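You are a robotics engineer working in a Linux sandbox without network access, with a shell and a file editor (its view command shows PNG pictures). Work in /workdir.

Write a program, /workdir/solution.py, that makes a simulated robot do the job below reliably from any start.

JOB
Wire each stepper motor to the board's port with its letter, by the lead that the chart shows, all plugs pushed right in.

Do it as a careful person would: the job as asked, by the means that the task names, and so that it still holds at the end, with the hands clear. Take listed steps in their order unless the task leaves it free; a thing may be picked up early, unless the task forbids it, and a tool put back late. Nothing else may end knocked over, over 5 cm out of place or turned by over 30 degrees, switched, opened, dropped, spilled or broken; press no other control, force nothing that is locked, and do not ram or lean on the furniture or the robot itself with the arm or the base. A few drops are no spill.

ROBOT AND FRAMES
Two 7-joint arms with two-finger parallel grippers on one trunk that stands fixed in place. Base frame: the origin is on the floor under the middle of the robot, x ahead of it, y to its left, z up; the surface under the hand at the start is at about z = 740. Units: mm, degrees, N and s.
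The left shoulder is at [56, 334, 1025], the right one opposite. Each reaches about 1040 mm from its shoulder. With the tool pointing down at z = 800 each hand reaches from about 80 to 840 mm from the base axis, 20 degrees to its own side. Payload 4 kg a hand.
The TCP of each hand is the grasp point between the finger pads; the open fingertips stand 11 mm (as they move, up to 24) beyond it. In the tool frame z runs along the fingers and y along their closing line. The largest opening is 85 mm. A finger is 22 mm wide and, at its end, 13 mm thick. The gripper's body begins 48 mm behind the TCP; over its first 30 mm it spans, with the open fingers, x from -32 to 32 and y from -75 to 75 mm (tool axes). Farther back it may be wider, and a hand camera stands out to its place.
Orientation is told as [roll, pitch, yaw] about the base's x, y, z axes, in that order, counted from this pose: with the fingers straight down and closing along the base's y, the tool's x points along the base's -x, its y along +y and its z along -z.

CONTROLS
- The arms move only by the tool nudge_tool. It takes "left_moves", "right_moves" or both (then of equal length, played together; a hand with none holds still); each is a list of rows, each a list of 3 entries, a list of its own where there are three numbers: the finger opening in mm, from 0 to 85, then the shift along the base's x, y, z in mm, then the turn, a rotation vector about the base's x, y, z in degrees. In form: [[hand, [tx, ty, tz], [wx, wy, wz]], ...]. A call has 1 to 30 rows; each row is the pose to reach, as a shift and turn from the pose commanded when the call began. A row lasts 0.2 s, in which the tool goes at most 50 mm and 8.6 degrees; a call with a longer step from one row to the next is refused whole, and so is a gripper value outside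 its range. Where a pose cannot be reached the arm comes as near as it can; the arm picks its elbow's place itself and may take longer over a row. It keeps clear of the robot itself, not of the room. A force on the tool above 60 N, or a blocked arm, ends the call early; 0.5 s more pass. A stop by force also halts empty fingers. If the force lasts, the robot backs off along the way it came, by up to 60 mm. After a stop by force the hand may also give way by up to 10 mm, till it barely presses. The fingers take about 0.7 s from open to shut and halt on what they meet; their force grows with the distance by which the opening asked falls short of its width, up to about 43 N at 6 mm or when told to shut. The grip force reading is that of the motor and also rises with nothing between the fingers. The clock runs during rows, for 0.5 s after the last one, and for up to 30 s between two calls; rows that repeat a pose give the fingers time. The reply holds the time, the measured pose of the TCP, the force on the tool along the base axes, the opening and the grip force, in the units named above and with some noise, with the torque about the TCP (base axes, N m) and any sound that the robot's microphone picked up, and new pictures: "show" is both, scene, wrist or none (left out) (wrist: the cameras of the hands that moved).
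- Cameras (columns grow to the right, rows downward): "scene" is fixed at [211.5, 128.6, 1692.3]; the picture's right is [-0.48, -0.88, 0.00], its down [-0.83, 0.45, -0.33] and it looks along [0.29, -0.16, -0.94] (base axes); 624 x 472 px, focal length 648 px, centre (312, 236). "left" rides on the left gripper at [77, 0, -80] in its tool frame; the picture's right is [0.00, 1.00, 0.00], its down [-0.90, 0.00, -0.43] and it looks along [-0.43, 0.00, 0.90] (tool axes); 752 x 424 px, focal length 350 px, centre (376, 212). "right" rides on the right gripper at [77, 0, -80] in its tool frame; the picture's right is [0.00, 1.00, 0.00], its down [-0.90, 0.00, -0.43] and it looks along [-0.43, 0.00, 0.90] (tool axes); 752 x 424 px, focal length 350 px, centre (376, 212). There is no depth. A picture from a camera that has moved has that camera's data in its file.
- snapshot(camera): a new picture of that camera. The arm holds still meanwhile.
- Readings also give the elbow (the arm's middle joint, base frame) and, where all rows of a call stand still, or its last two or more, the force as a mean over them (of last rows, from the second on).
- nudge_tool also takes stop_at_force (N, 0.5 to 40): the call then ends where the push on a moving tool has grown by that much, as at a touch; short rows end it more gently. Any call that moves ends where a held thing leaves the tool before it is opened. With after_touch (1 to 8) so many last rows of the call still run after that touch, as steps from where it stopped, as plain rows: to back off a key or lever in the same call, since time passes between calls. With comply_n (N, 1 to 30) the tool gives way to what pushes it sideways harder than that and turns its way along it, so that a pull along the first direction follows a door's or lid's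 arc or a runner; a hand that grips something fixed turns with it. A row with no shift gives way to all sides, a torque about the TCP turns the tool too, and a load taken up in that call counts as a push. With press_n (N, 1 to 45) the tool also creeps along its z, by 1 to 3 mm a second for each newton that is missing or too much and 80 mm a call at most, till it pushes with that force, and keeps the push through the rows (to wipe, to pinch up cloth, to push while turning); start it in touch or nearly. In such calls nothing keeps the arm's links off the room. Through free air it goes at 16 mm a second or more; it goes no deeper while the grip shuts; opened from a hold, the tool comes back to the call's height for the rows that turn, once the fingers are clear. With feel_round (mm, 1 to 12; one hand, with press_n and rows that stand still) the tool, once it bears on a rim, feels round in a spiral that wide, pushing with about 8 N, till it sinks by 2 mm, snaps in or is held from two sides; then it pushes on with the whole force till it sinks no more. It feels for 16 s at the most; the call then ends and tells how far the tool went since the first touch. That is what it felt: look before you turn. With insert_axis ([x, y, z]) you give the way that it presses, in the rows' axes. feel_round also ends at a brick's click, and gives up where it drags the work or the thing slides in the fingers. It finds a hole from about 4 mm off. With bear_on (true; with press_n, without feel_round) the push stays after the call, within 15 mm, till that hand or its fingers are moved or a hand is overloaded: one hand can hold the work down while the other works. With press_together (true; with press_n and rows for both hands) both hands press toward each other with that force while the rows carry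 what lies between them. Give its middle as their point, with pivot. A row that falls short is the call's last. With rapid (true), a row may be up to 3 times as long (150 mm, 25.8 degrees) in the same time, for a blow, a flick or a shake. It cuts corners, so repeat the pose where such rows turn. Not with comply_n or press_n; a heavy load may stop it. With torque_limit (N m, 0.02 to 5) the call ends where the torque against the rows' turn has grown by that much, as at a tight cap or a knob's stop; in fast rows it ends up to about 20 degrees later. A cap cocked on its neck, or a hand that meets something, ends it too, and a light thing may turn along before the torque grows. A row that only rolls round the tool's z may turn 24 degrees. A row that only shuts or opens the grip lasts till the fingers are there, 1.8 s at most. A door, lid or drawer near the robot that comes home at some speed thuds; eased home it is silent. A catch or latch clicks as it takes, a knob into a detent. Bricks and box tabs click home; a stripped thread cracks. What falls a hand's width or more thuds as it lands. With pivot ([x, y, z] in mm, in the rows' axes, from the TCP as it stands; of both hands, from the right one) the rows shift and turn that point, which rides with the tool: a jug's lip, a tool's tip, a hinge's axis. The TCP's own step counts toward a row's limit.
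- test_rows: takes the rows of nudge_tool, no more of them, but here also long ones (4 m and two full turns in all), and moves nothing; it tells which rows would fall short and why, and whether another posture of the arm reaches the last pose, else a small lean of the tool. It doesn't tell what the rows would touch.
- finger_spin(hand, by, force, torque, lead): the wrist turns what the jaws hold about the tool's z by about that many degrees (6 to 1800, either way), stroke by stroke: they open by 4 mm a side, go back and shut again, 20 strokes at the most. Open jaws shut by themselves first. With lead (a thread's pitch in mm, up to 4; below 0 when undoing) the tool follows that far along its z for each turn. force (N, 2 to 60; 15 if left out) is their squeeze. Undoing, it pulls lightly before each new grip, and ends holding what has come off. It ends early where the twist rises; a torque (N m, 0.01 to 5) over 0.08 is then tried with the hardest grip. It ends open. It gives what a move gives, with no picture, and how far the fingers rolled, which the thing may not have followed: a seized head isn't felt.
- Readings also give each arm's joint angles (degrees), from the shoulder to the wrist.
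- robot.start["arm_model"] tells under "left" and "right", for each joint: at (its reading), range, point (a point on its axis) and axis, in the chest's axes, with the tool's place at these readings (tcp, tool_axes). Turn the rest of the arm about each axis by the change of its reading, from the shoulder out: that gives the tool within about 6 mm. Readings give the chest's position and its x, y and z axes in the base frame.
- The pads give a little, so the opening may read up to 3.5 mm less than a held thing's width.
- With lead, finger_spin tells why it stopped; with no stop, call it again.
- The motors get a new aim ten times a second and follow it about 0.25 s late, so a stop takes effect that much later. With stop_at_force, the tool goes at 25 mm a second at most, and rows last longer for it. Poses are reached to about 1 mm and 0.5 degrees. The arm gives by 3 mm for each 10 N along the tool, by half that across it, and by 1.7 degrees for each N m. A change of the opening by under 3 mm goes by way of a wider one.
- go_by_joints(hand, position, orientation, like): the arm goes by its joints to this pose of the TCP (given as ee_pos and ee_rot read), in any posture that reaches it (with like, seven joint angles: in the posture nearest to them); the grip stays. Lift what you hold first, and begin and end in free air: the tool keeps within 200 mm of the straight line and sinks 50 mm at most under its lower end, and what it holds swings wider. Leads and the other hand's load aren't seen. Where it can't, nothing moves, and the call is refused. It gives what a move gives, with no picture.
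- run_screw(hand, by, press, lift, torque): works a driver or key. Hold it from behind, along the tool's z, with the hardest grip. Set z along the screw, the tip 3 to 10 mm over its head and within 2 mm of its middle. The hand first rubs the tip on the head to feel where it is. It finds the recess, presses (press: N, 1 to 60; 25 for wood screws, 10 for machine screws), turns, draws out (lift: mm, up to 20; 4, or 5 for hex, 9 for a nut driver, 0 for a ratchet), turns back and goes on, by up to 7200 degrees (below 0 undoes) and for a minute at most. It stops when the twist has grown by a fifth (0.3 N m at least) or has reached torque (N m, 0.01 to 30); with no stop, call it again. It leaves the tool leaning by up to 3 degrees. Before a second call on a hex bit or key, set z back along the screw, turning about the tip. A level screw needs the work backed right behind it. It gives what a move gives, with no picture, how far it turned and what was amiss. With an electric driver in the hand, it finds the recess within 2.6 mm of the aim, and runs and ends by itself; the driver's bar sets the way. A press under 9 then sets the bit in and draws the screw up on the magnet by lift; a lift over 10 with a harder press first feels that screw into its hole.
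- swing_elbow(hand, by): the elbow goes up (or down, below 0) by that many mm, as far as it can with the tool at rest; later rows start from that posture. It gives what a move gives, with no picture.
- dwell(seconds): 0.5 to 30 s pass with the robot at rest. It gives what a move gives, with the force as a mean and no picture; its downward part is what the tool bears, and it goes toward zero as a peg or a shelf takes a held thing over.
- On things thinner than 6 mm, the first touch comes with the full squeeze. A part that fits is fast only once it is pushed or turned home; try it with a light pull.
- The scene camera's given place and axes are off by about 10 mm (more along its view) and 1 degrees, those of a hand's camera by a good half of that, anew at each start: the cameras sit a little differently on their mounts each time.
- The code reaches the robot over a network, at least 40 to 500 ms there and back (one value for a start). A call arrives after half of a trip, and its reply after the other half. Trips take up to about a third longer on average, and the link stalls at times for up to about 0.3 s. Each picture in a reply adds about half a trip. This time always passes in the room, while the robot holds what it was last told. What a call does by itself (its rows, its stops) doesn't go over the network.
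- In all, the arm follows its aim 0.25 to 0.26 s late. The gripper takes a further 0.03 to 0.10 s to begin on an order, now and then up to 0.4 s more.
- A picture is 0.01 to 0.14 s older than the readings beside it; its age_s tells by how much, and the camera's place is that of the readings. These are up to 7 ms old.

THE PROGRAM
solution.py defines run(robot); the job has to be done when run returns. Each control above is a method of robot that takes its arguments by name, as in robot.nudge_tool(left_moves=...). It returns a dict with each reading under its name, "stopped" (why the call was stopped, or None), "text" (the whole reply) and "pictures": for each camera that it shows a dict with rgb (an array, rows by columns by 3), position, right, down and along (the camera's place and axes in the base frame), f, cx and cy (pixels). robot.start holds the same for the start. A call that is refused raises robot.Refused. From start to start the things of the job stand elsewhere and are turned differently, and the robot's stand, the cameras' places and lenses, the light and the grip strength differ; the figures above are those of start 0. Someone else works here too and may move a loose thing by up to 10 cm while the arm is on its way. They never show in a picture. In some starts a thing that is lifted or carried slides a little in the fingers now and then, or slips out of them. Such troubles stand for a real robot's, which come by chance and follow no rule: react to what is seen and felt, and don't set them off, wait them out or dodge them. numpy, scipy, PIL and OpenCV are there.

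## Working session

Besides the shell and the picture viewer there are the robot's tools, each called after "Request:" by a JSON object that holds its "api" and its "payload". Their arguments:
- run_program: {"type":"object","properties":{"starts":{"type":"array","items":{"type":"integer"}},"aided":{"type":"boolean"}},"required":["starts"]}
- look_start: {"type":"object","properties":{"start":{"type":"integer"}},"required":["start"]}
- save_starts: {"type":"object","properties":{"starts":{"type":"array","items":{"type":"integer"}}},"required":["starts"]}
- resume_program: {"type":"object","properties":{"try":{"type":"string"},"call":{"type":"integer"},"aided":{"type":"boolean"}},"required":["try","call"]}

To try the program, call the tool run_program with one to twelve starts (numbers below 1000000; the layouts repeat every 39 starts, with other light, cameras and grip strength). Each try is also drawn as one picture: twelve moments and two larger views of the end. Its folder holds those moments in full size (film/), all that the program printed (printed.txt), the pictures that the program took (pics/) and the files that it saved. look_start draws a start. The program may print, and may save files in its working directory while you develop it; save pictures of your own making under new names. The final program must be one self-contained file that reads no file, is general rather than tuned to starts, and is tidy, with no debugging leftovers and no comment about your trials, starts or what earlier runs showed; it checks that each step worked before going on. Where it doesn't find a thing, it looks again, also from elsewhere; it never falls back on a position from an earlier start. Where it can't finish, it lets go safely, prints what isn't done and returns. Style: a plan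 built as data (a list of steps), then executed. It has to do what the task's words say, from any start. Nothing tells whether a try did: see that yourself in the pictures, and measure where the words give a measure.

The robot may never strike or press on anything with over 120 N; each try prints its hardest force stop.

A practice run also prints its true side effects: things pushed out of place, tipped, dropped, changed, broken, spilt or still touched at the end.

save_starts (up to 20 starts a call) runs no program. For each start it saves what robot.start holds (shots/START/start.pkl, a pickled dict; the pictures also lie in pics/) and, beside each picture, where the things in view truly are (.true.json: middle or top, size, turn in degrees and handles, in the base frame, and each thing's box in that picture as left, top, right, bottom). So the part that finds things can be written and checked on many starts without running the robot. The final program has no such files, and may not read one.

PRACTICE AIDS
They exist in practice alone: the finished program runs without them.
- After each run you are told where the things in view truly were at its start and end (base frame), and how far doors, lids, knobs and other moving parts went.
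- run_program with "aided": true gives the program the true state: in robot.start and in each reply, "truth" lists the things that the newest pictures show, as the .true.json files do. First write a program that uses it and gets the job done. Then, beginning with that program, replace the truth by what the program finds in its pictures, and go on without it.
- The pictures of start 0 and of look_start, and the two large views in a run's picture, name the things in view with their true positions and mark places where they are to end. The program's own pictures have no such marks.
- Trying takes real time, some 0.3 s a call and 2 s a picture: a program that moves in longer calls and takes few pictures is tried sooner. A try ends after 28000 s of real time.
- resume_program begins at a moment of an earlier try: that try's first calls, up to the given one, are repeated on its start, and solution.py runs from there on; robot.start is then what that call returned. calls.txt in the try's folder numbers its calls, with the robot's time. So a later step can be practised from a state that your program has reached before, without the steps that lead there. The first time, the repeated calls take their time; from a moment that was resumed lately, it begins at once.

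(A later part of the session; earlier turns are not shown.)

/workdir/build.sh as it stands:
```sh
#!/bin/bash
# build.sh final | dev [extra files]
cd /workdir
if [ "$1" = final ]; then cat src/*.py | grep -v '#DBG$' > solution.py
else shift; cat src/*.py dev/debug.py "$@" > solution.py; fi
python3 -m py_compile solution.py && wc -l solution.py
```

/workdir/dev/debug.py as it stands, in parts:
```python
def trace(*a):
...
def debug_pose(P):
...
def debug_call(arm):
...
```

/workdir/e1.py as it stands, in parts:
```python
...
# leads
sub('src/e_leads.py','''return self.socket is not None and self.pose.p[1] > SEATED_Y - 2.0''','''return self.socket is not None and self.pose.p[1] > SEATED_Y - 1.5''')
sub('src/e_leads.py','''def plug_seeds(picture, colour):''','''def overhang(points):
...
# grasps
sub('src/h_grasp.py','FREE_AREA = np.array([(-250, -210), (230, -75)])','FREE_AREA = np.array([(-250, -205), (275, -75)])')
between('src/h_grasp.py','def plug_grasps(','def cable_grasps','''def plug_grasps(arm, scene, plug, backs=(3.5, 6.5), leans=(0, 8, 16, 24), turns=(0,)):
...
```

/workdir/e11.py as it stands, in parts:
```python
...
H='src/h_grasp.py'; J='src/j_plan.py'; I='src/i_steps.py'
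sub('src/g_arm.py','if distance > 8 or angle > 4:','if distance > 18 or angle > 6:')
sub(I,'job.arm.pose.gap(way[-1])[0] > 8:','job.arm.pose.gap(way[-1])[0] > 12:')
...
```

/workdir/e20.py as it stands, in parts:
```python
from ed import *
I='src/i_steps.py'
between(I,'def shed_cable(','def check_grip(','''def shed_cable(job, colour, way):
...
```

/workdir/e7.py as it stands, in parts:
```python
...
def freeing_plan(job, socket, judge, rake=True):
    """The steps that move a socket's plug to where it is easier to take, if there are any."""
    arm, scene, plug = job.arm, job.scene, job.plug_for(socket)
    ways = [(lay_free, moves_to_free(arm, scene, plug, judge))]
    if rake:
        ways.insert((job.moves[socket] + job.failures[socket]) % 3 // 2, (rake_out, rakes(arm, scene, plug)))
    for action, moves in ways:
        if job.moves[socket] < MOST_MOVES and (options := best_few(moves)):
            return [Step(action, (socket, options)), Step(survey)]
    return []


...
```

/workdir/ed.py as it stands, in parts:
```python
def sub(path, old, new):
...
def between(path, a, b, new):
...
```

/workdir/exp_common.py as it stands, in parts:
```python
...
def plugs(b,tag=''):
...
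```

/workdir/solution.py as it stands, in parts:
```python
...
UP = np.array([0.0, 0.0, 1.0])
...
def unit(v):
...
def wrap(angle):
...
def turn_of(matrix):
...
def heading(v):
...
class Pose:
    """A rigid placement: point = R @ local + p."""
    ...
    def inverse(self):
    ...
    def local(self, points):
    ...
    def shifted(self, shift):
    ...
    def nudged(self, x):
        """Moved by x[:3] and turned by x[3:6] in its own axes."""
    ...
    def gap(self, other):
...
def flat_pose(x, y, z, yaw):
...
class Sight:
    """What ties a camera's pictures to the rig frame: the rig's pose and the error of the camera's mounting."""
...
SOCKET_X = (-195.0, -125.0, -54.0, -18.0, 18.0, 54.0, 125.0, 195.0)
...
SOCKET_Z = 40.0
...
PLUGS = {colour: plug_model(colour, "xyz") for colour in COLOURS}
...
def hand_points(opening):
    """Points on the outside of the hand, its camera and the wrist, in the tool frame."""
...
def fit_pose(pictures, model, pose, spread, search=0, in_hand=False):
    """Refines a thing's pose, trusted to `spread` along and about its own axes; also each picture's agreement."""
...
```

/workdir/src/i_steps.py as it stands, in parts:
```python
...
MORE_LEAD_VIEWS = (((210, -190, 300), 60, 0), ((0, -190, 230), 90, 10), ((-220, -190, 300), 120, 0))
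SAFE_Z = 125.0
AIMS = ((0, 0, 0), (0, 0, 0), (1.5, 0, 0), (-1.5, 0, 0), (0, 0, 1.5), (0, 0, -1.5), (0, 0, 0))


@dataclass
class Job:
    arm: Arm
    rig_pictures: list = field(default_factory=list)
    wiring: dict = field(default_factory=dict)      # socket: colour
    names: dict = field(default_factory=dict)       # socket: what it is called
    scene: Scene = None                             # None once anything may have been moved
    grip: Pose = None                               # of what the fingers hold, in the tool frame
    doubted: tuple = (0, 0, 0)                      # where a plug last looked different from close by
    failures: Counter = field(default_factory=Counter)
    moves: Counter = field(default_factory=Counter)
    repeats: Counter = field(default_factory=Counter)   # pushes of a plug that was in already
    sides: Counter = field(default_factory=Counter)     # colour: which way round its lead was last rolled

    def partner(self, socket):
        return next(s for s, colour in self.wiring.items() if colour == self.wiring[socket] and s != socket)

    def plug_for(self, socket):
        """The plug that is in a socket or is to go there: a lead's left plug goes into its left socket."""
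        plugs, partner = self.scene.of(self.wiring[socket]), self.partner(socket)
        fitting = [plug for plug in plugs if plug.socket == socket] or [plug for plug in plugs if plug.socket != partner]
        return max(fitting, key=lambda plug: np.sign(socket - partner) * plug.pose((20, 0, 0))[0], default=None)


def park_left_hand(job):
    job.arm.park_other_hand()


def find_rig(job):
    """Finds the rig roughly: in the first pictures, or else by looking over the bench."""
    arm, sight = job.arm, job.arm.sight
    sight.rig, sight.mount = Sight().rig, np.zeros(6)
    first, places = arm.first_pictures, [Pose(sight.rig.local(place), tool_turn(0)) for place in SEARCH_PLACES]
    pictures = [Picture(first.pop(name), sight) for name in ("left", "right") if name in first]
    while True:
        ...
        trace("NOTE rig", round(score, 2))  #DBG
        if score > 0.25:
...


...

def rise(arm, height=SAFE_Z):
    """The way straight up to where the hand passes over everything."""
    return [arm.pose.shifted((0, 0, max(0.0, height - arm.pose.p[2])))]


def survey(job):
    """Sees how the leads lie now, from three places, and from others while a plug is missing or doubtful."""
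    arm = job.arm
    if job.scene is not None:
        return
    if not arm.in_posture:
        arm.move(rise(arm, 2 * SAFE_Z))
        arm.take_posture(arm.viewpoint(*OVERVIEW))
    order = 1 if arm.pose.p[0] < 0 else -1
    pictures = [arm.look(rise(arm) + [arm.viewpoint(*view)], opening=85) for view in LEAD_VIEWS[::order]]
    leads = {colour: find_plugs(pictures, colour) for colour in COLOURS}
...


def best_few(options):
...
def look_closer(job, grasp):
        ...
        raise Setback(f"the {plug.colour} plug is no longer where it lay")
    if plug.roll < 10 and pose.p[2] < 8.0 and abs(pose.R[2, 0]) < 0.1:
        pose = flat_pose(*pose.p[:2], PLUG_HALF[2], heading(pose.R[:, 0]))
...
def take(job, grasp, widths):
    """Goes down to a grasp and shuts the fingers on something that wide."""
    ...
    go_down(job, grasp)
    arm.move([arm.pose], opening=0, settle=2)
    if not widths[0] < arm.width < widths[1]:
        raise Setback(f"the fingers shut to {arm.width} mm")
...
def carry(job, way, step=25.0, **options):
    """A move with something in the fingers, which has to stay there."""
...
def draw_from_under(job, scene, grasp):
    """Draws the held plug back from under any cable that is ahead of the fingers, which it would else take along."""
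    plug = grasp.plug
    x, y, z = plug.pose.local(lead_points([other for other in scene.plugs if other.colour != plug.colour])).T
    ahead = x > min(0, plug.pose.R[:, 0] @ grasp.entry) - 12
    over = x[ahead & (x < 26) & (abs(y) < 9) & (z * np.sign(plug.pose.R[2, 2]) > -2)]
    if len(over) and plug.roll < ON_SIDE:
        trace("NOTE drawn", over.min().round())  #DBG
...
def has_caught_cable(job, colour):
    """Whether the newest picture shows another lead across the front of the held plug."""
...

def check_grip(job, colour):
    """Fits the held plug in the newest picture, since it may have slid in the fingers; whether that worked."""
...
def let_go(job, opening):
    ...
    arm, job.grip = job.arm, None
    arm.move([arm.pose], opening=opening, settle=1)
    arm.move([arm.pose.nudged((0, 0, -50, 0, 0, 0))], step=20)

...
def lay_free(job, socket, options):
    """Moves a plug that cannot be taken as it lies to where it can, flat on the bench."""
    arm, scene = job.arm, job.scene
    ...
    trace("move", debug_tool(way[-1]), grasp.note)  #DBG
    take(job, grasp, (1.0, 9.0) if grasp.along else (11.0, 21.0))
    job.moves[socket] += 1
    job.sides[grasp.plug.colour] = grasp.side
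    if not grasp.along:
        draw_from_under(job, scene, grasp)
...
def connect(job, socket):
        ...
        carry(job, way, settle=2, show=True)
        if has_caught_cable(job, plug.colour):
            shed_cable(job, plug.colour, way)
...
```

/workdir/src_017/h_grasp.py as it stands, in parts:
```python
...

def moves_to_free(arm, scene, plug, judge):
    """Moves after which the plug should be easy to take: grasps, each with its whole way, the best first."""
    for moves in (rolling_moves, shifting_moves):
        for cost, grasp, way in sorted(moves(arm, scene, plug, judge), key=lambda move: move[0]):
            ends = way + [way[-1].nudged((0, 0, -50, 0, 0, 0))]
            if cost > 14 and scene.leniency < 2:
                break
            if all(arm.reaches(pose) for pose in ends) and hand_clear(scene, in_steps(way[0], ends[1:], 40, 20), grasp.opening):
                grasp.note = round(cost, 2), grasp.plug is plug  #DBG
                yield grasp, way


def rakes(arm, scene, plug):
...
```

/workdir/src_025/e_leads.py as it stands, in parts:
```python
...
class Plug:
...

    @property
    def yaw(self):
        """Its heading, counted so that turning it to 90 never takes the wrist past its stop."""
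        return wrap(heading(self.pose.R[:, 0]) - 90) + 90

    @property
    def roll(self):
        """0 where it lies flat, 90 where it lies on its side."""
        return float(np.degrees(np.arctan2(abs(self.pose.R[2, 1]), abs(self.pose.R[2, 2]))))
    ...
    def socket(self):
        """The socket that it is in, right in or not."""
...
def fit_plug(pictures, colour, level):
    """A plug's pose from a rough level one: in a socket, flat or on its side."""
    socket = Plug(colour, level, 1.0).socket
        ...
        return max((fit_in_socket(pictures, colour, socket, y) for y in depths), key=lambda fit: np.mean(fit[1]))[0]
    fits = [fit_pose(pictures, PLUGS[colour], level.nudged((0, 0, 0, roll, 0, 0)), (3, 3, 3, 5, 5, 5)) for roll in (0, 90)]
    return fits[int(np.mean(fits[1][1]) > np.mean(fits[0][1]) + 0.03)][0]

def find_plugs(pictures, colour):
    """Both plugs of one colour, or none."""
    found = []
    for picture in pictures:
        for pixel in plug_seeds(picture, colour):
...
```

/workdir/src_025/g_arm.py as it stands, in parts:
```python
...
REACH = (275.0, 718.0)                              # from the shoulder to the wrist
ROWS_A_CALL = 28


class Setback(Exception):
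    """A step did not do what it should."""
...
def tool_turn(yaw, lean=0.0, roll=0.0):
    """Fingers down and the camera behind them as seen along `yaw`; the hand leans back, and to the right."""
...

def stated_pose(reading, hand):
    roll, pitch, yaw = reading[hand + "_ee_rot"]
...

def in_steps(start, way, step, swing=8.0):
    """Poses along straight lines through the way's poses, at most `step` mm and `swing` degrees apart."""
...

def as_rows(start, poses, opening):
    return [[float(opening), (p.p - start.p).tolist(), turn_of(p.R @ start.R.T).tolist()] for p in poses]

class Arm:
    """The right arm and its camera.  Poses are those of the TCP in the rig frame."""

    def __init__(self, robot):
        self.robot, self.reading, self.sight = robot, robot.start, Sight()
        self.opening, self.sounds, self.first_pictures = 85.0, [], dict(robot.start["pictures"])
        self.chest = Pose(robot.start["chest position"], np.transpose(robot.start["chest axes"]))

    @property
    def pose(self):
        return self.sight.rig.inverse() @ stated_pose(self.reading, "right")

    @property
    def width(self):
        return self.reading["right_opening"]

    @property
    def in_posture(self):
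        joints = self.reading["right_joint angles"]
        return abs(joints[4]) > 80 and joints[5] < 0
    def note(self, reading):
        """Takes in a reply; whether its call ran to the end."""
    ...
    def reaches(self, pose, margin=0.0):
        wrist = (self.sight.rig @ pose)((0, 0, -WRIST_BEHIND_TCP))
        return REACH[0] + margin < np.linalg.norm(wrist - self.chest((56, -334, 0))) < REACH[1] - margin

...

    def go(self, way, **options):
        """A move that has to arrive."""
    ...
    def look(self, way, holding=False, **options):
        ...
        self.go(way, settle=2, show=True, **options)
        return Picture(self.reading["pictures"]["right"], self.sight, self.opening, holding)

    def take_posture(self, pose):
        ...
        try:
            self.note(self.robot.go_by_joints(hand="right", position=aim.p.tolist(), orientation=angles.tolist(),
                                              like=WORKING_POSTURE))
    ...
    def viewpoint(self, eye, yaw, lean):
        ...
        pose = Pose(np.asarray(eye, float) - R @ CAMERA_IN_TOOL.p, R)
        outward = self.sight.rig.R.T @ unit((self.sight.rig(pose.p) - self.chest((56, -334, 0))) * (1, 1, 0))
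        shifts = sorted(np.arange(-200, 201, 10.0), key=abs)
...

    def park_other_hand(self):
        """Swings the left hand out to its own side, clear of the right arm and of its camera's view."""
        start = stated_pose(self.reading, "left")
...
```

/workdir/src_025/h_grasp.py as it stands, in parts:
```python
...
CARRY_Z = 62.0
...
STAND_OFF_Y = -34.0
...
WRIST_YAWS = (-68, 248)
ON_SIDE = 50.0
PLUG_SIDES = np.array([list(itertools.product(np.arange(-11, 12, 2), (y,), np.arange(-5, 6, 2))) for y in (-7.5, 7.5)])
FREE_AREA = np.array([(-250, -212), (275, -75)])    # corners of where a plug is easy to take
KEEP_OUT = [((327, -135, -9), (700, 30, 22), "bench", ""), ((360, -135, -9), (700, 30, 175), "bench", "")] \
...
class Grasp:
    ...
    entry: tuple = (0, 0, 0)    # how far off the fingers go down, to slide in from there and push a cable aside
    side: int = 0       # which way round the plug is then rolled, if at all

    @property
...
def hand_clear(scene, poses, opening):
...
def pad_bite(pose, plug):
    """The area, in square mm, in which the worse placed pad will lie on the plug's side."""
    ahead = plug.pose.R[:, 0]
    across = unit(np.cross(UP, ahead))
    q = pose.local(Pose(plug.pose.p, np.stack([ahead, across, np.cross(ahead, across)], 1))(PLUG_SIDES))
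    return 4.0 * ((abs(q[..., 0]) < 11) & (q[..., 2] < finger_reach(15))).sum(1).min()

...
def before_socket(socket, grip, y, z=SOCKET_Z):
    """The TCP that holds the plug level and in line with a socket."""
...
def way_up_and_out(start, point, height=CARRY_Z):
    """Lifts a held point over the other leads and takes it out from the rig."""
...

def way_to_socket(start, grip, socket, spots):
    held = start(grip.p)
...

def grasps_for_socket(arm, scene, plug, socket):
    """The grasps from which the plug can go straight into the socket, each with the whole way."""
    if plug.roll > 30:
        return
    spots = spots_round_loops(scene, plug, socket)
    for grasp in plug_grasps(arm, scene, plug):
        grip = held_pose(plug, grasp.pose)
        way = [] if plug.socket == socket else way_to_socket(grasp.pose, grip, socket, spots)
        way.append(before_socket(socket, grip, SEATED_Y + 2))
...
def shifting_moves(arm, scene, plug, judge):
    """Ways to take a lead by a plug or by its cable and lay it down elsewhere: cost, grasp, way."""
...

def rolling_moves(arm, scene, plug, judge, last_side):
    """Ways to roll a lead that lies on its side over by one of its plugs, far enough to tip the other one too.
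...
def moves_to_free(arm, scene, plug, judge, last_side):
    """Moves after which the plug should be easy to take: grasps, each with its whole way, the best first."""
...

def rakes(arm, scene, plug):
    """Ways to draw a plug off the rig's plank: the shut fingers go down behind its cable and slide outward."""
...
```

```bash
cd /workdir; cat src/j_plan.py dev/debug.py; cat dev/force3.py; cat ed.py
```

```text
# ---------------------------------------------------------------- the plan

MOST_PLANS = 60
MOST_FAILURES = 8       # at one socket
MOST_MOVES = 6          # of one plug
WORTH_A_MOVE = 2.0      # the trouble that makes it better to lay a plug elsewhere first


@dataclass
class Step:
    action: object
    arguments: tuple = ()


PREPARATION = [Step(park_left_hand), Step(find_rig), Step(measure_rig), Step(read_wiring)]


def open_sockets(job):
    """The sockets that their plug is not right in; once there are none, those where a cable has pulled it askew."""
    home = {plug.socket: plug for plug in job.scene.plugs if plug.is_home and job.wiring[plug.socket] == plug.colour}
    return [socket for socket in job.wiring if socket not in home] \
        or [socket for socket, plug in home.items() if abs(plug.yaw - 90) > 5 and job.repeats[socket] < 2]


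def loop_of(job, colour):
    """The line, seen from above, in which a lead hangs or will hang once wired.  A narrow loop bulges outward."""
    a, b = (SOCKET_X[socket] for socket in job.wiring if job.wiring[socket] == colour)
    if colour in job.scene.wired_colours():
        first, second = sorted(job.scene.of(colour), key=lambda plug: abs(plug.pose.p[0] - a))
        line = np.r_[first.cable, second.cable[::-1]][:, :2]
    else:
        angles, half = np.linspace(0, np.pi, 61), abs(a - b) / 2
        deep = min(137, 205 - half)
        across, out = np.sign((a - b) * np.cos(angles)) * abs(np.cos(angles)) ** 0.8, abs(np.sin(angles)) ** 0.8
        bulge = max(0, deep - half) * out * (0.22 * across + 0.12 * np.sign(a + b))
        line = np.c_[(a + b) / 2 + half * across + bulge, -33 - deep * out]
    return np.r_[[(a, 20), (a, -10)], line, [(b, -10), (b, 20)]]


def loops_without(job, colours, plug):
    return [loop_of(job, colour) for colour in colours if colour != plug.colour]


def loop_room(places, loops):
    """How much room the fingers have beside the loops' strands when they take a plug at these places."""
    strands = np.concatenate([np.zeros((0, 2))] + loops)
    return (abs(strands - places[..., None, :]) - (13, 27)).max(-1).min(-1, initial=99.0)


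def depth_in(places, loop):
    """How far places lie inside a loop; below zero outside it."""
    rays = loop - places[..., None, :]
    winding = wrap(np.diff(np.degrees(np.arctan2(rays[..., 1], rays[..., 0])))).sum(-1)
    return nearest(places, loop) * np.where(abs(winding) > 180, 1, -1)


def hook_trouble(job, socket, places, loops, doubt):
    """How far a plug carried from these places to its socket drags the loops that its cable passes under.

    From inside a loop it stays hooked round the strand that it crosses.  From outside it can go round the loop's tip,
    but that pulls at any other loop that it starts in.
    """
    x, y, side = places[..., 0], places[..., 1], np.sign(job.partner(socket) - socket)
    cost = hooked = detour = 0.0
    for loop in loops:
        middle, half = (loop[0, 0] + loop[-1, 0]) / 2, abs(loop[0, 0] - loop[-1, 0]) / 2
        inside = np.interp(depth_in(places, loop), (-doubt, doubt), (0, 1))
        under = np.interp(y - loop[:, 1].min(), (-15, 70), (0, 1))
        before, past = (1 - inside) * under * (side * (middle - x) > 0), side * (SOCKET_X[socket] - middle)
        if past > half:
            cost = cost + inside * (0.5 + 80 / half + (past - half) / 20) + before * (0.7 + (past - half) / 100)
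            hooked, detour = np.maximum(hooked, inside), np.maximum(detour, before)
        else:
            cost = cost + inside * 0.3 + before * (0.5 + max(0, past + half) / 50)
    return cost + 1.5 * hooked * detour


def first_end_trouble(job, socket, loops, places):
    """How awkward it is to take a socket's plug from these places, once these loops are wired."""
    covered = np.interp(loop_room(places, loops), (-5, 12), (1, 0)) * np.interp(places[..., 1], (-120, -60), (4, 5))
    return covered + hook_trouble(job, socket, places, loops, 8)


def far_end_trouble(job, socket, loops, loose, places):
    """The same for a plug that is first pulled or pushed from these places, as its lead's other plug goes in."""
    caught = np.interp(loop_room(places, loops), (-10, 5), (1, 0))
    places = sprung_out(places, job.partner(socket))
    x, y = places[..., 0], places[..., 1]
    covered = np.interp(loop_room(places, loops), (-15, 20), (1, 0)) * np.interp(y, (-170, -60), (5, 8))
    return caught + covered + hook_trouble(job, socket, places, loops, 15) + 3.0 * ((x > 305) & (y > -150)) \
        + np.interp(overhang(places), (-30, -10), (0, 8)) + np.interp(nearest(places, loose), (12, 28), (1.0, 0)) \
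        + np.interp(y, (-60, -30), (0, 2.5))


def judges_for(job, sockets, later):
    """For the sockets of one lead, wired in this order ahead of the `later` colours: how awkward places are for their plugs."""
    loops = loops_without(job, set(COLOURS) - later, job.plug_for(sockets[0]))
    loose = lead_points([plug for plug in job.scene.plugs if plug.colour in later])
    judges = partial(first_end_trouble, job, sockets[0], loops), partial(far_end_trouble, job, sockets[-1], loops, loose)
    return dict(zip(sockets, judges))


def outlook(job, socket, judge):
    """The trouble if a socket's plug is left where it lies, and the trouble if it is laid in a better place now."""
    plug = job.plug_for(socket)
    costs = judge(np.array([plug.pose.p[:2]] + [(plug.pose.p[0], y) for y in (-100, -135, -170, -210)]))
    getting_out = first_end_trouble(job, socket, loops_without(job, job.scene.wired_colours(), plug), plug.pose.p[:2]) / 3
    movable = plug.socket is None and job.moves[socket] + job.failures[socket] < 3
    return costs[0], costs[1:].min() + WORTH_A_MOVE + getting_out if movable else np.inf


def trouble(job, sockets, later):
    """How awkward it will be to wire one lead into these sockets, in this order, ahead of the `later` colours."""
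    lies_under = sum((job.wiring[sockets[0]], other) in job.scene.crossings for other in later)
    return 4.0 * lies_under + 0.5 * (sockets[-1] in MOTORS) \
        + sum(min(outlook(job, socket, judge)) for socket, judge in judges_for(job, sockets, later).items())


def wiring_order(job, sockets, ready):
    """The sockets, lead by lead, in the order in which wired leads get least in the way of the loose ones."""
    @lru_cache
    def best(colours, first):
        options = []
        for colour in colours:
            later = colours - {colour}
            rest, then = best(later, False) if later else (0.0, ())
            for order in itertools.permutations(s for s in sockets if job.wiring[s] == colour):
                now = 2.0 * (order[0] not in ready) + 5.0 * len(order) + job.failures[order[0]] + job.moves[order[0]] / 2
                options.append((trouble(job, order, later) + first * now + rest, order + then))
        return min(options, default=(0.0, ()))

    trace("order", np.round(best(frozenset(job.wiring[socket] for socket in sockets), True)[0], 1), best(frozenset(job.wiring[socket] for socket in sockets), True)[1], ready)  #DBG
    return list(best(frozenset(job.wiring[socket] for socket in sockets), True)[1])


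def freeing_plan(job, socket, judges, gain=None):
    """The steps, if there are any, that move a socket's plug; with `gain`, only so that the judges see that much of one."""
    arm, scene, plug = job.arm, job.scene, job.plug_for(socket)
    own, other = judges[socket], judges.get(job.partner(socket), lambda places: 0.0)

    def judge(places, end_places):
        cost = own(places) + other(end_places) - other(scene.other_end(plug).pose.p[:2])
        return cost if gain is None else np.where(cost < own(plug.pose.p[:2]) - gain, cost, np.inf)

    ways = [(lay_free, moves_to_free(arm, scene, plug, judge, job.sides[plug.colour]))]
    if gain is None:
        ways.insert((job.moves[socket] + job.failures[socket]) % 3 // 2, (rake_out, rakes(arm, scene, plug)))
    for action, moves in ways:
        if job.moves[socket] < MOST_MOVES and (options := best_few(moves)):
            return [Step(action, (socket, options)), Step(survey)]
    return []


def staging_plan(job, judged):
    """The steps, if any, that lay a plug out of the way of trouble before the leads ahead of it are wired."""
    for socket, judges in judged.items():
        left, moved = outlook(job, socket, judges[socket])
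        trace("NOTE stage", socket, round(left, 1), round(moved, 1)) if left > moved else None  #DBG
        if left > moved and (plan := freeing_plan(job, socket, judges, 1.0)):
            return plan
    return []


def plan_from(job, socket, judged):
    """The steps that begin with this socket: a move of its plug, or of one beside it, if that is called for; or the wiring."""
    scene, plug, far_end = job.scene, job.plug_for(socket), job.plug_for(job.partner(socket))
    ready = is_ready(job.arm, scene, plug, socket)
    if not ready or job.failures[socket] > 2 * job.moves[socket] + 2:
        beside = [s for s in judged if s != socket and job.plug_for(s).pose.gap(plug.pose)[0] < 35]
        if plan := next(filter(None, (freeing_plan(job, s, judged[s]) for s in [socket] + beside)), None):
            return plan
    pushed_off = plug.socket is None and far_end.socket is None and overhang(sprung_out(far_end.pose.p[:2], socket)) > -5
    if not ready or (pushed_off and scene.leniency < 2):
        return []
    rest = [(Step(review, (s,)), Step(connect, (s,)), Step(survey)) for s in judged if s != socket]
    return [Step(connect, (socket,)), Step(survey), *itertools.chain(*rest)]


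def with_judges(job, order):
    """The sockets in their order, each with the judges for its lead."""
    leads = [(colour, tuple(sockets)) for colour, sockets in itertools.groupby(order, job.wiring.get)]
    return {socket: judges_for(job, sockets, {colour for colour, _ in leads[k + 1:]})
            for k, (_, sockets) in enumerate(leads) for socket in sockets}


def wiring_plan(job):
    """The steps that are left, from the leads as they lie.

    Plugs that lie on their side, against the rig or where loops will fall are moved first.  After that the plan begins
    with the first socket that can be worked on; other cables are pressed on only to finish a lead or as a last resort.
    """
    arm, scene = job.arm, replace(job.scene, leniency=0)
    plugs = {s: job.plug_for(s) for s in open_sockets(job) if job.plug_for(s) and job.failures[s] + job.repeats[s] < MOST_FAILURES}
    ready = {s for s, plug in plugs.items() if is_ready(arm, scene, plug, s)}
    order = wiring_order(job, list(plugs), ready)
    judged = with_judges(job, order)
    urgent = [s for s in order if s not in ready and job.moves[s] + job.failures[s] < 2
              and (plugs[s].roll > ON_SIDE or plugs[s].pose.p[1] > -60)
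              and not is_ready(arm, scene.without_loose_leads(job.wiring[s]), plugs[s], s)]
    begun = [s for s in order[:1] if job.partner(s) not in plugs]
    for sockets, leniency in ((urgent, 0), (None, 0), (begun, 0), (begun, 1), (order, 0), (order, 1), (order, 2)):
        job.scene = replace(scene, leniency=leniency)
        plans = [staging_plan(job, judged)] if sockets is None else (plan_from(job, socket, judged) for socket in sockets)
        if plan := next(filter(None, plans), None):
            trace("NOTE lenient", leniency) if leniency else None  #DBG
            return plan
    return []


def review(job, socket):
    """Makes sure that this socket is still the one to go on with, now that the leads have been seen anew."""
    if [(step.action, step.arguments[0]) for step in wiring_plan(job)[:1]] != [(connect, socket)]:
        raise Outdated


def execute(job, plan):
    """Carries out the steps in their order, up to the first that fails; whether all worked."""
    for step in plan:
        trace("STEP", step.action.__name__, step.arguments[:1])  #DBG
        try:
            step.action(job, *step.arguments)
        except Outdated:
            return False
        except (Setback, job.arm.robot.Refused) as setback:
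            print(step.action.__name__, *(f"({job.names[socket]})" for socket in step.arguments[:1]), "failed:", setback)
            trace("SETBACK", setback)  #DBG
            job.failures.update(step.arguments[:1])
            recover(job)
            return False
    return True


def report(job):
    if job.scene is None:
        print("Not done: the wiring could not be carried out and checked.")
    elif open_sockets(job):
        print("Not done:", ", ".join(f"the {job.wiring[socket]} plug in {job.names[socket]}" for socket in open_sockets(job)))
    else:
        print("All eight plugs are right in.")


def run(robot):
    job = Job(Arm(robot))
    if any(execute(job, PREPARATION) for _ in range(3)):
        for _ in range(MOST_PLANS):
            plan = wiring_plan(job) if job.scene else [Step(survey)]
            if not plan:
                break
            execute(job, plan)
        execute(job, [Step(survey)])
        execute(job, [Step(clear_hand)])
    report(job)


def trace(*a):
    with open("log.txt", "a") as f:
        print(*a, file=f)


def debug_pose(P):
    return P.p.round(1).tolist(), Rotation.from_matrix(P.R).as_euler("xyz", degrees=True).round(1).tolist()


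def debug_tool(P):
    e = Rotation.from_matrix(P.R @ TOOL_DOWN).as_euler("xyz", degrees=True)
    return "%s y%.1f l%.1f r%.1f" % (P.p.round(1).tolist(), e[2], -e[1], e[0])


def debug_truth(arm):
    return sorted((t["name"][0], arm.sight.rig.local(t["centre"]).round(1).tolist(), round(wrap(t["yaw"] - heading(arm.sight.rig.R[:, 0])) + 90))
                  for t in arm.reading.get("truth", []) if "plug" in t["name"])


def debug_scene(job):
    for p in job.scene.plugs:
        trace("   seen", p.colour, debug_pose(p.pose), round(p.score, 2), "socket %s" % p.socket if p.socket is not None else "")
    if "truth" in job.arm.reading:
        trace("   truth", debug_truth(job.arm))


def debug_call(arm):
    r = arm.reading; F = arm.sight.rig.R.T @ np.array(r.get("right_mean force", r["right_ft_force"]))
    extra = [x for x in r["text"].split("\n") if not x.startswith(("left_", "right_", "time", "chest", "truth", "stopped", "stops", "right joints allow", "left joints allow"))]
    shot = "right" in (r.get("pictures") or {})
    if shot:
        import pickle
        arm.log = getattr(arm, "log", []) + [dict(t=r["time"], opening=arm.opening, rig=(arm.sight.rig.p, arm.sight.rig.R), mount=arm.sight.mount,
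                                                 tool=(arm.pose.p, arm.pose.R), truth=r.get("truth"))]
        pickle.dump(arm.log, open("log.pkl", "wb"))
    trace("      t%.1f" % r["time"], debug_tool(arm.pose), "F", F.round(1).tolist(), "o", r["right_opening"],
          "q", np.round(r["right_joint angles"]).astype(int).tolist(), "PIC%d" % (len(arm.log) - 1) if shot else "", (r["stopped"] or "")[:100], extra or "")
    if shot and arm.opening < 5 and "truth" in r:
        trace("   truth", [t for t in debug_truth(arm) if np.linalg.norm(t[1] - arm.pose.p) < 45])


def run(robot):
    job = Job(Arm(robot))
    execute(job, PREPARATION + [Step(survey)])
    for s in (7, 3):
        execute(job, [Step(connect, (s,)), Step(survey)])
    arm, plug = job.arm, min(job.scene.of("red"), key=lambda p: abs(p.pose.p[0] + 60)); job.wiring[4] = "red"
    green = lead_points(job.scene.of("green"))
    y = green[abs(green[:, 0] - 18) < 3, 1].min()
    trace("NOTE green at", y)
    grasp, _ = first_in_reach(job, best_few(grasps_for_socket(arm, job.scene, plug, 4)))
    take(job, grasp, (13.9, 17.0))
    at = lambda y, z: before_socket(4, job.grip, y, z)
    carry(job, way_up_and_out(arm.pose, arm.pose(job.grip.p)) + [at(y - 45, 62), at(y - 45, 9)])
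    carry(job, [at(y + 5, 9)], step=8)
    carry(job, way_to_socket(arm.pose, job.grip, 4, []), settle=2, show=True)
    trace("NOTE caught", has_caught_cable(job, "red"))
    shed_cable(job, 4)
    insert(job, 4)
    let_go(job, 24)
    execute(job, [Step(survey)])
    report(job)
def sub(path, old, new):
    s=open(path).read()
    assert s.count(old)==1,(path,old,s.count(old))
    open(path,'w').write(s.replace(old,new))
def between(path, a, b, new):
    s=open(path).read(); i=s.index(a); j=s.index(b,i) if b else len(s)
    open(path,'w').write(s[:i]+new+s[j:])
```

```bash
cd /workdir; cat > e21.py <<'EOF'
from ed import *
# ---- vision
f='src/e_leads.py'
between(f,'    @property\n    def roll(self):','    @property\n    def socket(self):','''    @property
    def upright(self):
        """Its pose without the roll about its length."""
        ahead = self.pose.R[:, 0]
        across = unit(np.cross(UP, ahead))
        return Pose(self.pose.p, np.stack([ahead, across, np.cross(ahead, across)], 1))

''')
between(f,'    fits = [fit_pose(pictures, PLUGS[colour], level.nudged','\n\n\ndef find_plugs','''    best, to_beat = level, -1.0
    for roll in (0, 90, 30, -30, 60, -60):
        if roll == 90 or to_beat < 0.9:
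            pose, agreements = fit_pose(pictures, PLUGS[colour], level.nudged((0, 0, 0, roll, 0, 0)), (3, 3, 3, 5, 5, 5))
            if np.mean(agreements) > to_beat:
                best, to_beat = pose, np.mean(agreements) + 0.04
    return best''')
sub(f,'''in a socket, flat or on its side."""''','''in a socket, or lying flat, on its side or on an edge."""''')

# ---- arm
f='src/g_arm.py'
between(f,'def stated_pose(','def in_steps(','')
between(f,'def as_rows(','    @property\n    def in_posture','''class Arm:
    """An arm and its camera.  Poses are those of the TCP in the rig frame."""

    def __init__(self, robot, hand, sight):
        self.robot, self.hand, self.sight = robot, hand, sight
        self.reading, self.opening, self.sounds = robot.start, 85.0, []
        chest = Pose(robot.start["chest position"], np.transpose(robot.start["chest axes"]))
        self.shoulder = chest(SHOULDERS[hand])

    @property
    def pose(self):
        roll, pitch, yaw = self.reading[self.hand + "_ee_rot"]
        return self.sight.rig.inverse() @ Pose(self.reading[self.hand + "_ee_pos"], tool_turn(yaw, -pitch, roll))

    @property
    def width(self):
        return self.reading[self.hand + "_opening"]

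''')
sub(f,'self.reading["right_joint angles"]','self.reading[self.hand + "_joint angles"]')
sub(f,'ROWS_A_CALL = 28\n','ROWS_A_CALL = 28\nSHOULDERS = {"left": (56, 334, 0), "right": (56, -334, 0)}    # in the chest\'s frame\n')
between(f,'        return REACH[0] + margin','    def go(self','''        return REACH[0] + margin < np.linalg.norm(wrist - self.shoulder) < REACH[1] - margin

    def rows(self, start, poses):
        """The argument of a call that goes from `start` through the poses."""
        R = self.sight.rig.R
        return {self.hand + "_moves": [
            [float(self.opening), (R @ (pose.p - start.p)).tolist(), (R @ turn_of(pose.R @ start.R.T)).tolist()] for pose in poses]}

    def can_follow(self, way):
        text = self.robot.test_rows(**self.rows(self.pose, in_steps(self.pose, way, 600, 100)))["text"]
        trace("   test", self.hand, text[:400].replace("\\n", " | ")) if "every row is in reach" not in text else None  #DBG
        return "every row is in reach" in text

    def move(self, way, step=45.0, opening=None, settle=0, show=False, **options):
        """Goes through the poses, then stands for `settle` rows; whether nothing stopped it."""
        self.opening = self.opening if opening is None else opening
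        start = self.pose
        poses = in_steps(start, way, step)
        poses += poses[-1:] * settle
        while poses:
            part, poses = poses[:ROWS_A_CALL], poses[ROWS_A_CALL:]
            shown = {"show": "wrist"} if show and not poses else {}
            if not self.note(self.robot.nudge_tool(**self.rows(start, part), **shown, **options)):
                return False
            start = part[-1]
        return True

    def set_fingers(self, opening):
        self.move([self.pose], opening=opening, settle=1 if opening else 2)

''')
sub(f,'self.reading["pictures"]["right"]','self.reading["pictures"][self.hand]')
sub(f,'hand="right", position','hand=self.hand, position')
sub(f,'self.chest((56, -334, 0))) * (1, 1, 0))','self.shoulder) * (1, 1, 0))')
between(f,'\n    def park_other_hand(self):',None,'\n\n')

# ---- grasps
f='src/h_grasp.py'
sub(f,'ON_SIDE = 50.0\n','')
sub(f,'    side: int = 0       # which way round the plug is then rolled, if at all\n','')
sub(f,'''    ahead = plug.pose.R[:, 0]
    across = unit(np.cross(UP, ahead))
    q = pose.local(Pose(plug.pose.p, np.stack([ahead, across, np.cross(ahead, across)], 1))(PLUG_SIDES))
''','''    q = pose.local(plug.upright(PLUG_SIDES))
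''')
sub(f,'''    if plug.roll > 30:
        return
''','')
between(f,'def rolling_moves(','def rakes(','''def moves_to_free(arm, scene, plug, judge):
    """Moves after which the plug should be easy to take: grasps, each with its whole way, the best first."""
    for cost, grasp, way in sorted(shifting_moves(arm, scene, plug, judge), key=lambda move: move[0]):
        ends = way + [way[-1].nudged((0, 0, -50, 0, 0, 0))]
        if cost > 14 and scene.leniency < 2:
            break
        if all(arm.reaches(pose) for pose in ends) and hand_clear(scene, in_steps(way[0], ends[1:], 40, 20), grasp.opening):
            grasp.note = round(cost, 2), grasp.plug is plug  #DBG
            yield grasp, way


''')
between(f,'def way_to_socket(','def grasps_for_socket(','''def way_out(start, grip, spots):
    held = start(grip.p)
    return way_up_and_out(start, held) + [start.shifted(spot - held) for spot in spots]


def way_in(socket, grip):
    return [before_socket(socket, grip, y, z) for y, z in ((-66, CARRY_Z), (-46, 54), (STAND_OFF_Y, SOCKET_Z))]


def helper_way(rig, held, spins):
    """The left hand's way from where it waits to the tip of a plug that is held up, and on to where it has spun it."""
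    at_tip, spun = (held.nudged((0, 0, 0, spin, 0, 0)) @ FACING_TIP for spin in spins)
    ahead = at_tip.nudged((0, 0, -25, 0, 0, 0))
    return [rig.inverse() @ pose for pose in WAITING[::-1]] + [ahead.shifted(130 * UP), ahead, at_tip, spun]


def meetings(arm, helper, scene, socket, grip, twist):
    """Where a plug that is rolled by `twist` in the right hand can be held up to the left, and how that one spins it."""
    options, first = [], wrap(2 * twist + 180) / 2
    for x, z, yaw, pitch, last in itertools.product((0, -50, 50, -100, 100), (100, 130), range(90, 181, 15), (20, 35, 50), (-90, 90)):
        held = flat_pose(SOCKET_X[socket] + x, -110, z, yaw).nudged((0, 0, 0, 0, -pitch, 0))
        options.append((abs(x) / 40 + z / 30 + yaw / 25 + abs(pitch - 35) / 20 + abs(last - first) / 45, held, (first, last)))
    for _, held, spins in sorted(options, key=lambda option: option[0]):
        own, way = held @ grip.inverse(), helper_way(arm.sight.rig, held, spins)
        poses = in_steps(way[1], way[2:], 60, 30)
        if arm.reaches(own) and all(helper.reaches(pose) for pose in way[2:]) and hand_clear(scene, [own] + poses, 30) \\
                and min(pose(hand_points(30))[:, 2].min() for pose in [own] + poses) > 55:
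            yield held, spins


''')
sub(f,'way_to_socket(grasp.pose, grip, socket, spots)','way_out(grasp.pose, grip, spots) + way_in(socket, grip)')
sub(f,'FREE_AREA = ','''WAITING = (Pose((380, 420, 1160), tool_turn(60)), Pose((170, 640, 1160), tool_turn(80)))    # the left hand, base frame
FACING_TIP = Pose((38, 0, 0), ((0, 0, -1), (0, 1, 0), (1, 0, 0)))       # a TCP whose fingertips are on a plug's white tip
FREE_AREA = ''')

# ---- steps
f='src/i_steps.py'
sub(f,'''    arm: Arm
    rig_pictures''','''    arm: Arm                                        # the right one, which does the work
    helper: Arm
    first_pictures: dict
    rig_pictures''')
sub(f,'''    sides: Counter = field(default_factory=Counter)     # colour: which way round its lead was last rolled
''','')
between(f,'def park_left_hand(','def find_rig(','''def rise(arm, height=SAFE_Z):
    """The way straight up to where the hand passes over everything."""
    return [arm.pose.shifted((0, 0, max(0.0, height - arm.pose.p[2])))]


def park_left_hand(job):
    """Swings the left hand out to its own side, clear of the right arm and of its camera's view."""
    helper, way = job.helper, [job.helper.sight.rig.inverse() @ pose for pose in WAITING]
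    if helper.pose.gap(way[-1])[0] > 60:
        helper.move(rise(helper, min(380, helper.pose.p[2] + 130)) + way)
    if helper.pose.gap(way[-1])[0] > 60:
        raise Setback("the left hand did not get out of the way")


''')
between(f,'''def rise(arm, height=SAFE_Z):
    """The way straight up to where the hand passes over everything."""
    return [arm.pose.shifted((0, 0, max(0.0, height - arm.pose.p[2])))]


def survey''','(job):\n    """Sees how','def survey')
sub(f,'first, places = arm.first_pictures,','first, places = job.first_pictures,')
sub(f,'if plug.roll < 10 and pose.p[2] < 8.0','if abs(pose.R[2, 1]) < 0.17 and pose.p[2] < 8.0')
sub(f,'''    arm.move([arm.pose], opening=0, settle=2)
''','''    arm.set_fingers(0)
''')
sub(f,'''    arm.move([arm.pose], opening=opening, settle=1)
''','''    arm.set_fingers(opening)
''')
sub(f,'x, y, z = plug.pose.local(lead','x, y, z = plug.upright.local(lead')
sub(f,'(z * np.sign(plug.pose.R[2, 2]) > -2)]','(z > -2)]')
sub(f,'if len(over) and plug.roll < ON_SIDE:','if len(over):')
sub(f,'''    job.sides[grasp.plug.colour] = grasp.side
''','')
sub(f,'lies to where it can, flat on the bench.','lies to where it can.')
sub(f,'(11.0, 21.0))','PLUG_WIDTHS)')
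sub(f,'SAFE_Z = 125.0\n','''SAFE_Z = 125.0
PLUG_WIDTHS = (11.0, 21.0)      # of the fingers' opening on a plug, however it is rolled
SQUARE_WIDTHS = (14.1, 17.0)    # and on its narrow faces
''')
sub(f,'def check_grip(job, colour):','''def spin_with_helper(job, spins):
    """The left hand takes the held plug by its tip and spins it between the opened fingers, which then take it again."""
    arm, helper = job.arm, job.helper
    *approach, at_tip, spun = helper_way(arm.sight.rig, arm.pose @ job.grip, spins)
    try:
        helper.go(approach, opening=18)
        for _ in range(2):
            helper.move([at_tip], step=5, settle=1, stop_at_force=6)
        if helper.pose.gap(at_tip)[0] > 3.5:
            raise Setback("the left hand did not get to the plug's tip")
        helper.set_fingers(0)
        if not 0.8 < helper.width < 14.5:
            raise Setback(f"the left fingers shut to {helper.width} mm")
        arm.set_fingers(30)
        helper.go([spun], settle=1)
    finally:
        arm.set_fingers(0)
        helper.set_fingers(18)
        helper.move([helper.pose.nudged((0, 0, -25, 0, 0, 0))] + approach[::-1])


def square_up(job, scene, socket, seen_twist):
    """Gets a plug that is held by its broad faces, or by two edges, to lie flat in the fingers."""
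    arm, helper, start = job.arm, job.helper, job.arm.pose
    for side in np.sign(seen_twist) * np.array([1, -1, 1]):
        twist = 90 if arm.width < SQUARE_WIDTHS[0] else 45 * side
        for held, spins in best_few(meetings(arm, helper, scene, socket, job.grip, twist)):
            way = [held @ job.grip.inverse()]
            if arm.can_follow(way + [start] + way_in(socket, job.grip)) and helper.can_follow(helper_way(arm.sight.rig, held, spins)):
                break
        else:
            raise Setback("the hands cannot meet to turn the plug")
        trace("NOTE meet", debug_pose(held), spins, round(seen_twist), arm.width)  #DBG
        carry(job, way, settle=1)
        spin_with_helper(job, spins)
        if arm.width < PLUG_WIDTHS[0]:
            job.grip = None
            raise Setback("the plug was lost between the hands")
        if is_square(arm):
            return carry(job, [start])
    raise Setback("the plug does not lie flat in the fingers")


def is_square(arm):
    return SQUARE_WIDTHS[0] <= arm.width < SQUARE_WIDTHS[1]


def check_grip(job, colour):''')
between(f,'    take(job, grasp, (13.9, 17.0))','        if has_caught_cable(job, plug.colour):','''    take(job, grasp, SQUARE_WIDTHS if was_in else PLUG_WIDTHS)
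    if not was_in:
        seen = (arm.pose @ job.grip).R.T @ plug.pose.R[:, 1]
        draw_from_under(job, scene, grasp)
        way = way_out(arm.pose, job.grip, spots) + way_in(socket, job.grip)
        if is_square(arm):
            carry(job, way, settle=2, show=True)
        else:
            carry(job, way[:-2])
            square_up(job, scene, socket, wrap(2 * heading(seen[1:])) / 2)
            carry(job, way[-2:], settle=2, show=True)
''')

f='src/j_plan.py'
sub(f,', judge, job.sides[plug.colour]))]',', judge))]')
sub(f,'''              and (plugs[s].roll > ON_SIDE or plugs[s].pose.p[1] > -60)
              and not''','''              and plugs[s].pose.p[1] > -60 and not''')
sub(f,'Plugs that lie on their side, against the rig or','Plugs that lie against the rig or')
sub(f,'    job = Job(Arm(robot))\n','    sight = Sight()\n    job = Job(Arm(robot, "right", sight), Arm(robot, "left", sight), dict(robot.start["pictures"]))\n')

f='dev/debug.py'
between(f,'def debug_call(arm):','    extra =','''def debug_call(arm):
    r = arm.reading; h = arm.hand; F = arm.sight.rig.R.T @ np.array(r.get(h + "_mean force", r[h + "_ft_force"]))
''')
sub(f,'trace("      t%.1f" % r["time"],','trace("      t%.1f" % r["time"] + " LEFT" * (h == "left"),')
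sub(f,'r["right_opening"]','r[h + "_opening"]')
sub(f,'r["right_joint angles"]','r[h + "_joint angles"]')
EOF
python3 e21.py && ./build.sh dev && python3 -m pyflakes solution.py 2>/dev/null; grep -n "\.roll\b\|stated_pose\|way_to_socket\|chest" src/*.py; cat lib.py | head -60; cat t26.py
```

```text
1878 solution.py
src/g_arm.py:6:SHOULDERS = {"left": (56, 334, 0), "right": (56, -334, 0)}    # in the chest's frame
src/g_arm.py:38:        chest = Pose(robot.start["chest position"], np.transpose(robot.start["chest axes"]))
src/g_arm.py:39:        self.shoulder = chest(SHOULDERS[hand])
import glob,pickle,json,time
for f in sorted(glob.glob('/workdir/src/*.py')): exec(compile(open(f).read(),f,'exec'))
exec(open('/workdir/dev/debug.py').read()); trace=print
def start_data(i): return pickle.load(open(f'/workdir/shots/{i}/start.pkl','rb'))
def truth(i):
    T={}
    for c in ['scene','left','right']:
        for t in json.load(open(f'/workdir/shots/{i}/pics/000_{c}.true.json'))['things']:
            T[(t['name'],tuple(t.get('centre',t.get('top',()))))]=t
    return list(T.values())
def load_data(path):
    c=json.load(open(path.replace('.png','.json'))); c['rgb']=cv2.imread(path)[:,:,::-1].copy(); return c
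def load_pic(path,sight,opening=None,holding=False): return Picture(load_data(path),sight,opening,holding)
def bgr(p): return np.clip(p.rgb[:,:,::-1],0,255).astype(np.uint8).copy()
def eul(P): return Rotation.from_matrix(P.R).as_euler('xyz',degrees=True).round(1)
def draw(p,plugs,s=2):
    im=cv2.resize(bgr(p),None,fx=s,fy=s); im=(im*(0.6+0.4*cv2.resize(p.open_view,None,fx=s,fy=s))[...,None]).astype(np.uint8)
    I=lambda q:tuple(np.round((q+.5)*s-.5).astype(int).tolist())
    for pl in plugs:
        for q in expected_edges(p,PLUGS[pl.colour],pl.pose,1)[1]: cv2.circle(im,I(q),0,(255,0,255),-1)
        if pl.cable is not None:
            for q,w in zip(p.project(pl.cable),pl.cable): cv2.circle(im,I(q),1+int(w[2]/10),(255,255,255),1)
    return im

def load_run(d):
    log=pickle.load(open(d+'/log.pkl','rb')); S=Sight(Pose(*log[-1]['rig']),np.array(log[-1]['mount']))
    fs=[f for f in sorted(glob.glob(d+'/pics/*right.png')) if not f.endswith('000_right.png')]
    return S,[load_pic(f,S,l['opening'] if l['opening']>5 else 15,l['opening']<=5) for f,l in zip(fs,log)],fs
# t26.py RUN:i,j : plan from cached scenes
from cs import *
import lib
def show(d,i,s,verbose=True):
    job=job_of(s); out=[]; lib.trace=lambda *a: out.append(a); t=time.time()
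    plan=wiring_plan(job); o=[a for a in out if a[0]=='order'][0]
    txt='%s:%d %s [%s] was %s%s -> '%(d[1:3]+':'+d[9:],i,''.join(map(str,o[2])),o[1],(s['step'][0] or '')[:4],s['step'][1])
    if plan:
        k=plan[0].arguments[0]; txt+='%s%d %s'%(plan[0].action.__name__[:4],k,job.plug_for(k).pose.p[:2].round().astype(int))
        if len(plan[0].arguments)>1:
            g,w=plan[0].arguments[1][0]; txt+=' by %s%d %s->%s c%s'%('' if g.plug is job.plug_for(k) else 'far',g.along,g.spot[:2].round().astype(int),w[-1]((0,0,24))[:2].round().astype(int),getattr(g,'note',[''])[0])
            if abs(w[-1].R[2,1])>0.5: txt+=' ROLL '+debug_tool(w[-1])
    txt+=' '+' '.join('%s:%s>%s'%a[1:] for a in out if a[0]=='NOTE stage')+' '.join('~%d'%a[1] for a in out if a[0]=='NOTE lenient')+' %.0fs'%(time.time()-t)
    return txt,plan
if __name__=='__main__':
  for a in sys.argv[1:]:
    d,*ks=a.split(':'); V=scenes(d)
    for i in (map(int,ks[0].split(',')) if ks else range(len(V)-1)): print(show(d,i,V[i])[0])
```

```bash
cd /workdir; python3 - <<'EOF'
from ed import *
sub('src/i_steps.py','for side in np.sign(seen_twist) * np.array([1, -1, 1]):','for side in np.copysign(1, seen_twist) * np.array([1, -1, 1]):')
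EOF
./build.sh dev
```

```text
1878 solution.py
```

Request:
{"api": "run_program", "payload": {"starts": [57,96], "aided": true}}

```text
start 57: the program ran to its end; ended at 552 s after 271 calls; force stops 0; side effects: none; picture: runs/026_start57/film.png
truly, at the start (base frame, mm): green motor lead middle [526.0, -106.0, 746.0]; green plug middle [399.0, 24.0, 747.0], turned -135.0 degrees; green plug middle [655.0, -235.0, 746.0], turned 43.0 degrees; red motor lead middle [392.0, -1.0, 743.0]; red plug middle [280.0, 143.0, 746.0], turned 43.0 degrees; red plug middle [478.0, -160.0, 746.0], turned -157.0 degrees; yellow motor lead middle [549.0, -111.0, 747.0]; yellow plug middle [454.0, 46.0, 747.0], turned -45.0 degrees; yellow plug middle [651.0, -262.0, 748.0], turned -50.0 degrees; blue motor lead middle [478.0, -43.0, 745.0]; blue plug middle [391.0, 116.0, 746.0], turned 26.0 degrees; blue plug middle [593.0, -183.0, 751.0], turned -133.0 degrees; printed robot hand middle [818.0, -272.0, 818.0], turned -45.0 degrees; wiring chart middle [759.0, 212.0, 873.0], turned -46.0 degrees
truly, at the end (base frame, mm): green motor lead middle [571.0, -78.0, 772.0]; green plug middle [553.0, 55.0, 780.0], turned 135.0 degrees; green plug middle [704.0, -95.0, 780.0], turned 135.0 degrees; red motor lead middle [432.0, 44.0, 762.0]; red plug middle [478.0, 131.0, 780.0], turned -45.0 degrees; red plug middle [528.0, 81.0, 780.0], turned -45.0 degrees; yellow motor lead middle [561.0, -28.0, 775.0]; yellow plug middle [604.0, 4.0, 780.0], turned 135.0 degrees; yellow plug middle [655.0, -46.0, 780.0], turned -45.0 degrees; blue motor lead middle [447.0, 48.0, 762.0]; blue plug middle [428.0, 181.0, 780.0], turned -45.0 degrees; blue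 plug middle [579.0, 30.0, 780.0], turned -45.0 degrees; wiring chart middle [759.0, 212.0, 873.0], turned -46.0 degrees
truly, parts that move: little finger tip turns from 0 (shut) to 95 (open) degrees: 85 at the start, 85 to 85 on the way, 85 at the end
connect (motor E) failed: the hands cannot meet to turn the plug
connect (port E) failed: the hands cannot meet to turn the plug
All eight plugs are right in.

start 96: the program ran to its end; ended at 422 s after 174 calls; force stops 0; side effects: none; picture: runs/026_start96/film.png
truly, at the start (base frame, mm): green motor lead middle [526.0, -106.0, 746.0]; green plug middle [399.0, 24.0, 747.0], turned -135.0 degrees; green plug middle [655.0, -235.0, 746.0], turned 43.0 degrees; red motor lead middle [392.0, -1.0, 743.0]; red plug middle [280.0, 143.0, 746.0], turned 43.0 degrees; red plug middle [478.0, -160.0, 746.0], turned -157.0 degrees; yellow motor lead middle [549.0, -111.0, 747.0]; yellow plug middle [454.0, 46.0, 747.0], turned -45.0 degrees; yellow plug middle [651.0, -262.0, 748.0], turned -50.0 degrees; blue motor lead middle [478.0, -43.0, 745.0]; blue plug middle [391.0, 116.0, 746.0], turned 26.0 degrees; blue plug middle [593.0, -183.0, 751.0], turned -133.0 degrees; wiring chart middle [759.0, 212.0, 873.0], turned -46.0 degrees
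truly, at the end (base frame, mm): green motor lead middle [569.0, -76.0, 772.0]; green plug middle [554.0, 55.0, 780.0], turned 135.0 degrees; green plug middle [704.0, -95.0, 780.0], turned 135.0 degrees; red motor lead middle [432.0, 44.0, 762.0]; red plug middle [477.0, 131.0, 780.0], turned -45.0 degrees; red plug middle [528.0, 81.0, 780.0], turned -45.0 degrees; yellow motor lead middle [560.0, -84.0, 767.0]; yellow plug middle [604.0, 5.0, 780.0], turned 135.0 degrees; yellow plug middle [654.0, -46.0, 780.0], turned 135.0 degrees; blue motor lead middle [445.0, 50.0, 763.0]; blue plug middle [428.0, 181.0, 780.0], turned -45.0 degrees; blue plug middle [579.0, 30.0, 780.0], turned -45.0 degrees; wiring chart middle [759.0, 212.0, 873.0], turned -46.0 degrees
truly, parts that move: little finger link turns from 0 (shut) to 95 (open) degrees: 85 at the start, 85 to 85 on the way, 85 at the end; little finger tip turns from 0 (shut) to 95 (open) degrees: 85 at the start, 85 to 85 on the way, 85 at the end
All eight plugs are right in.
```

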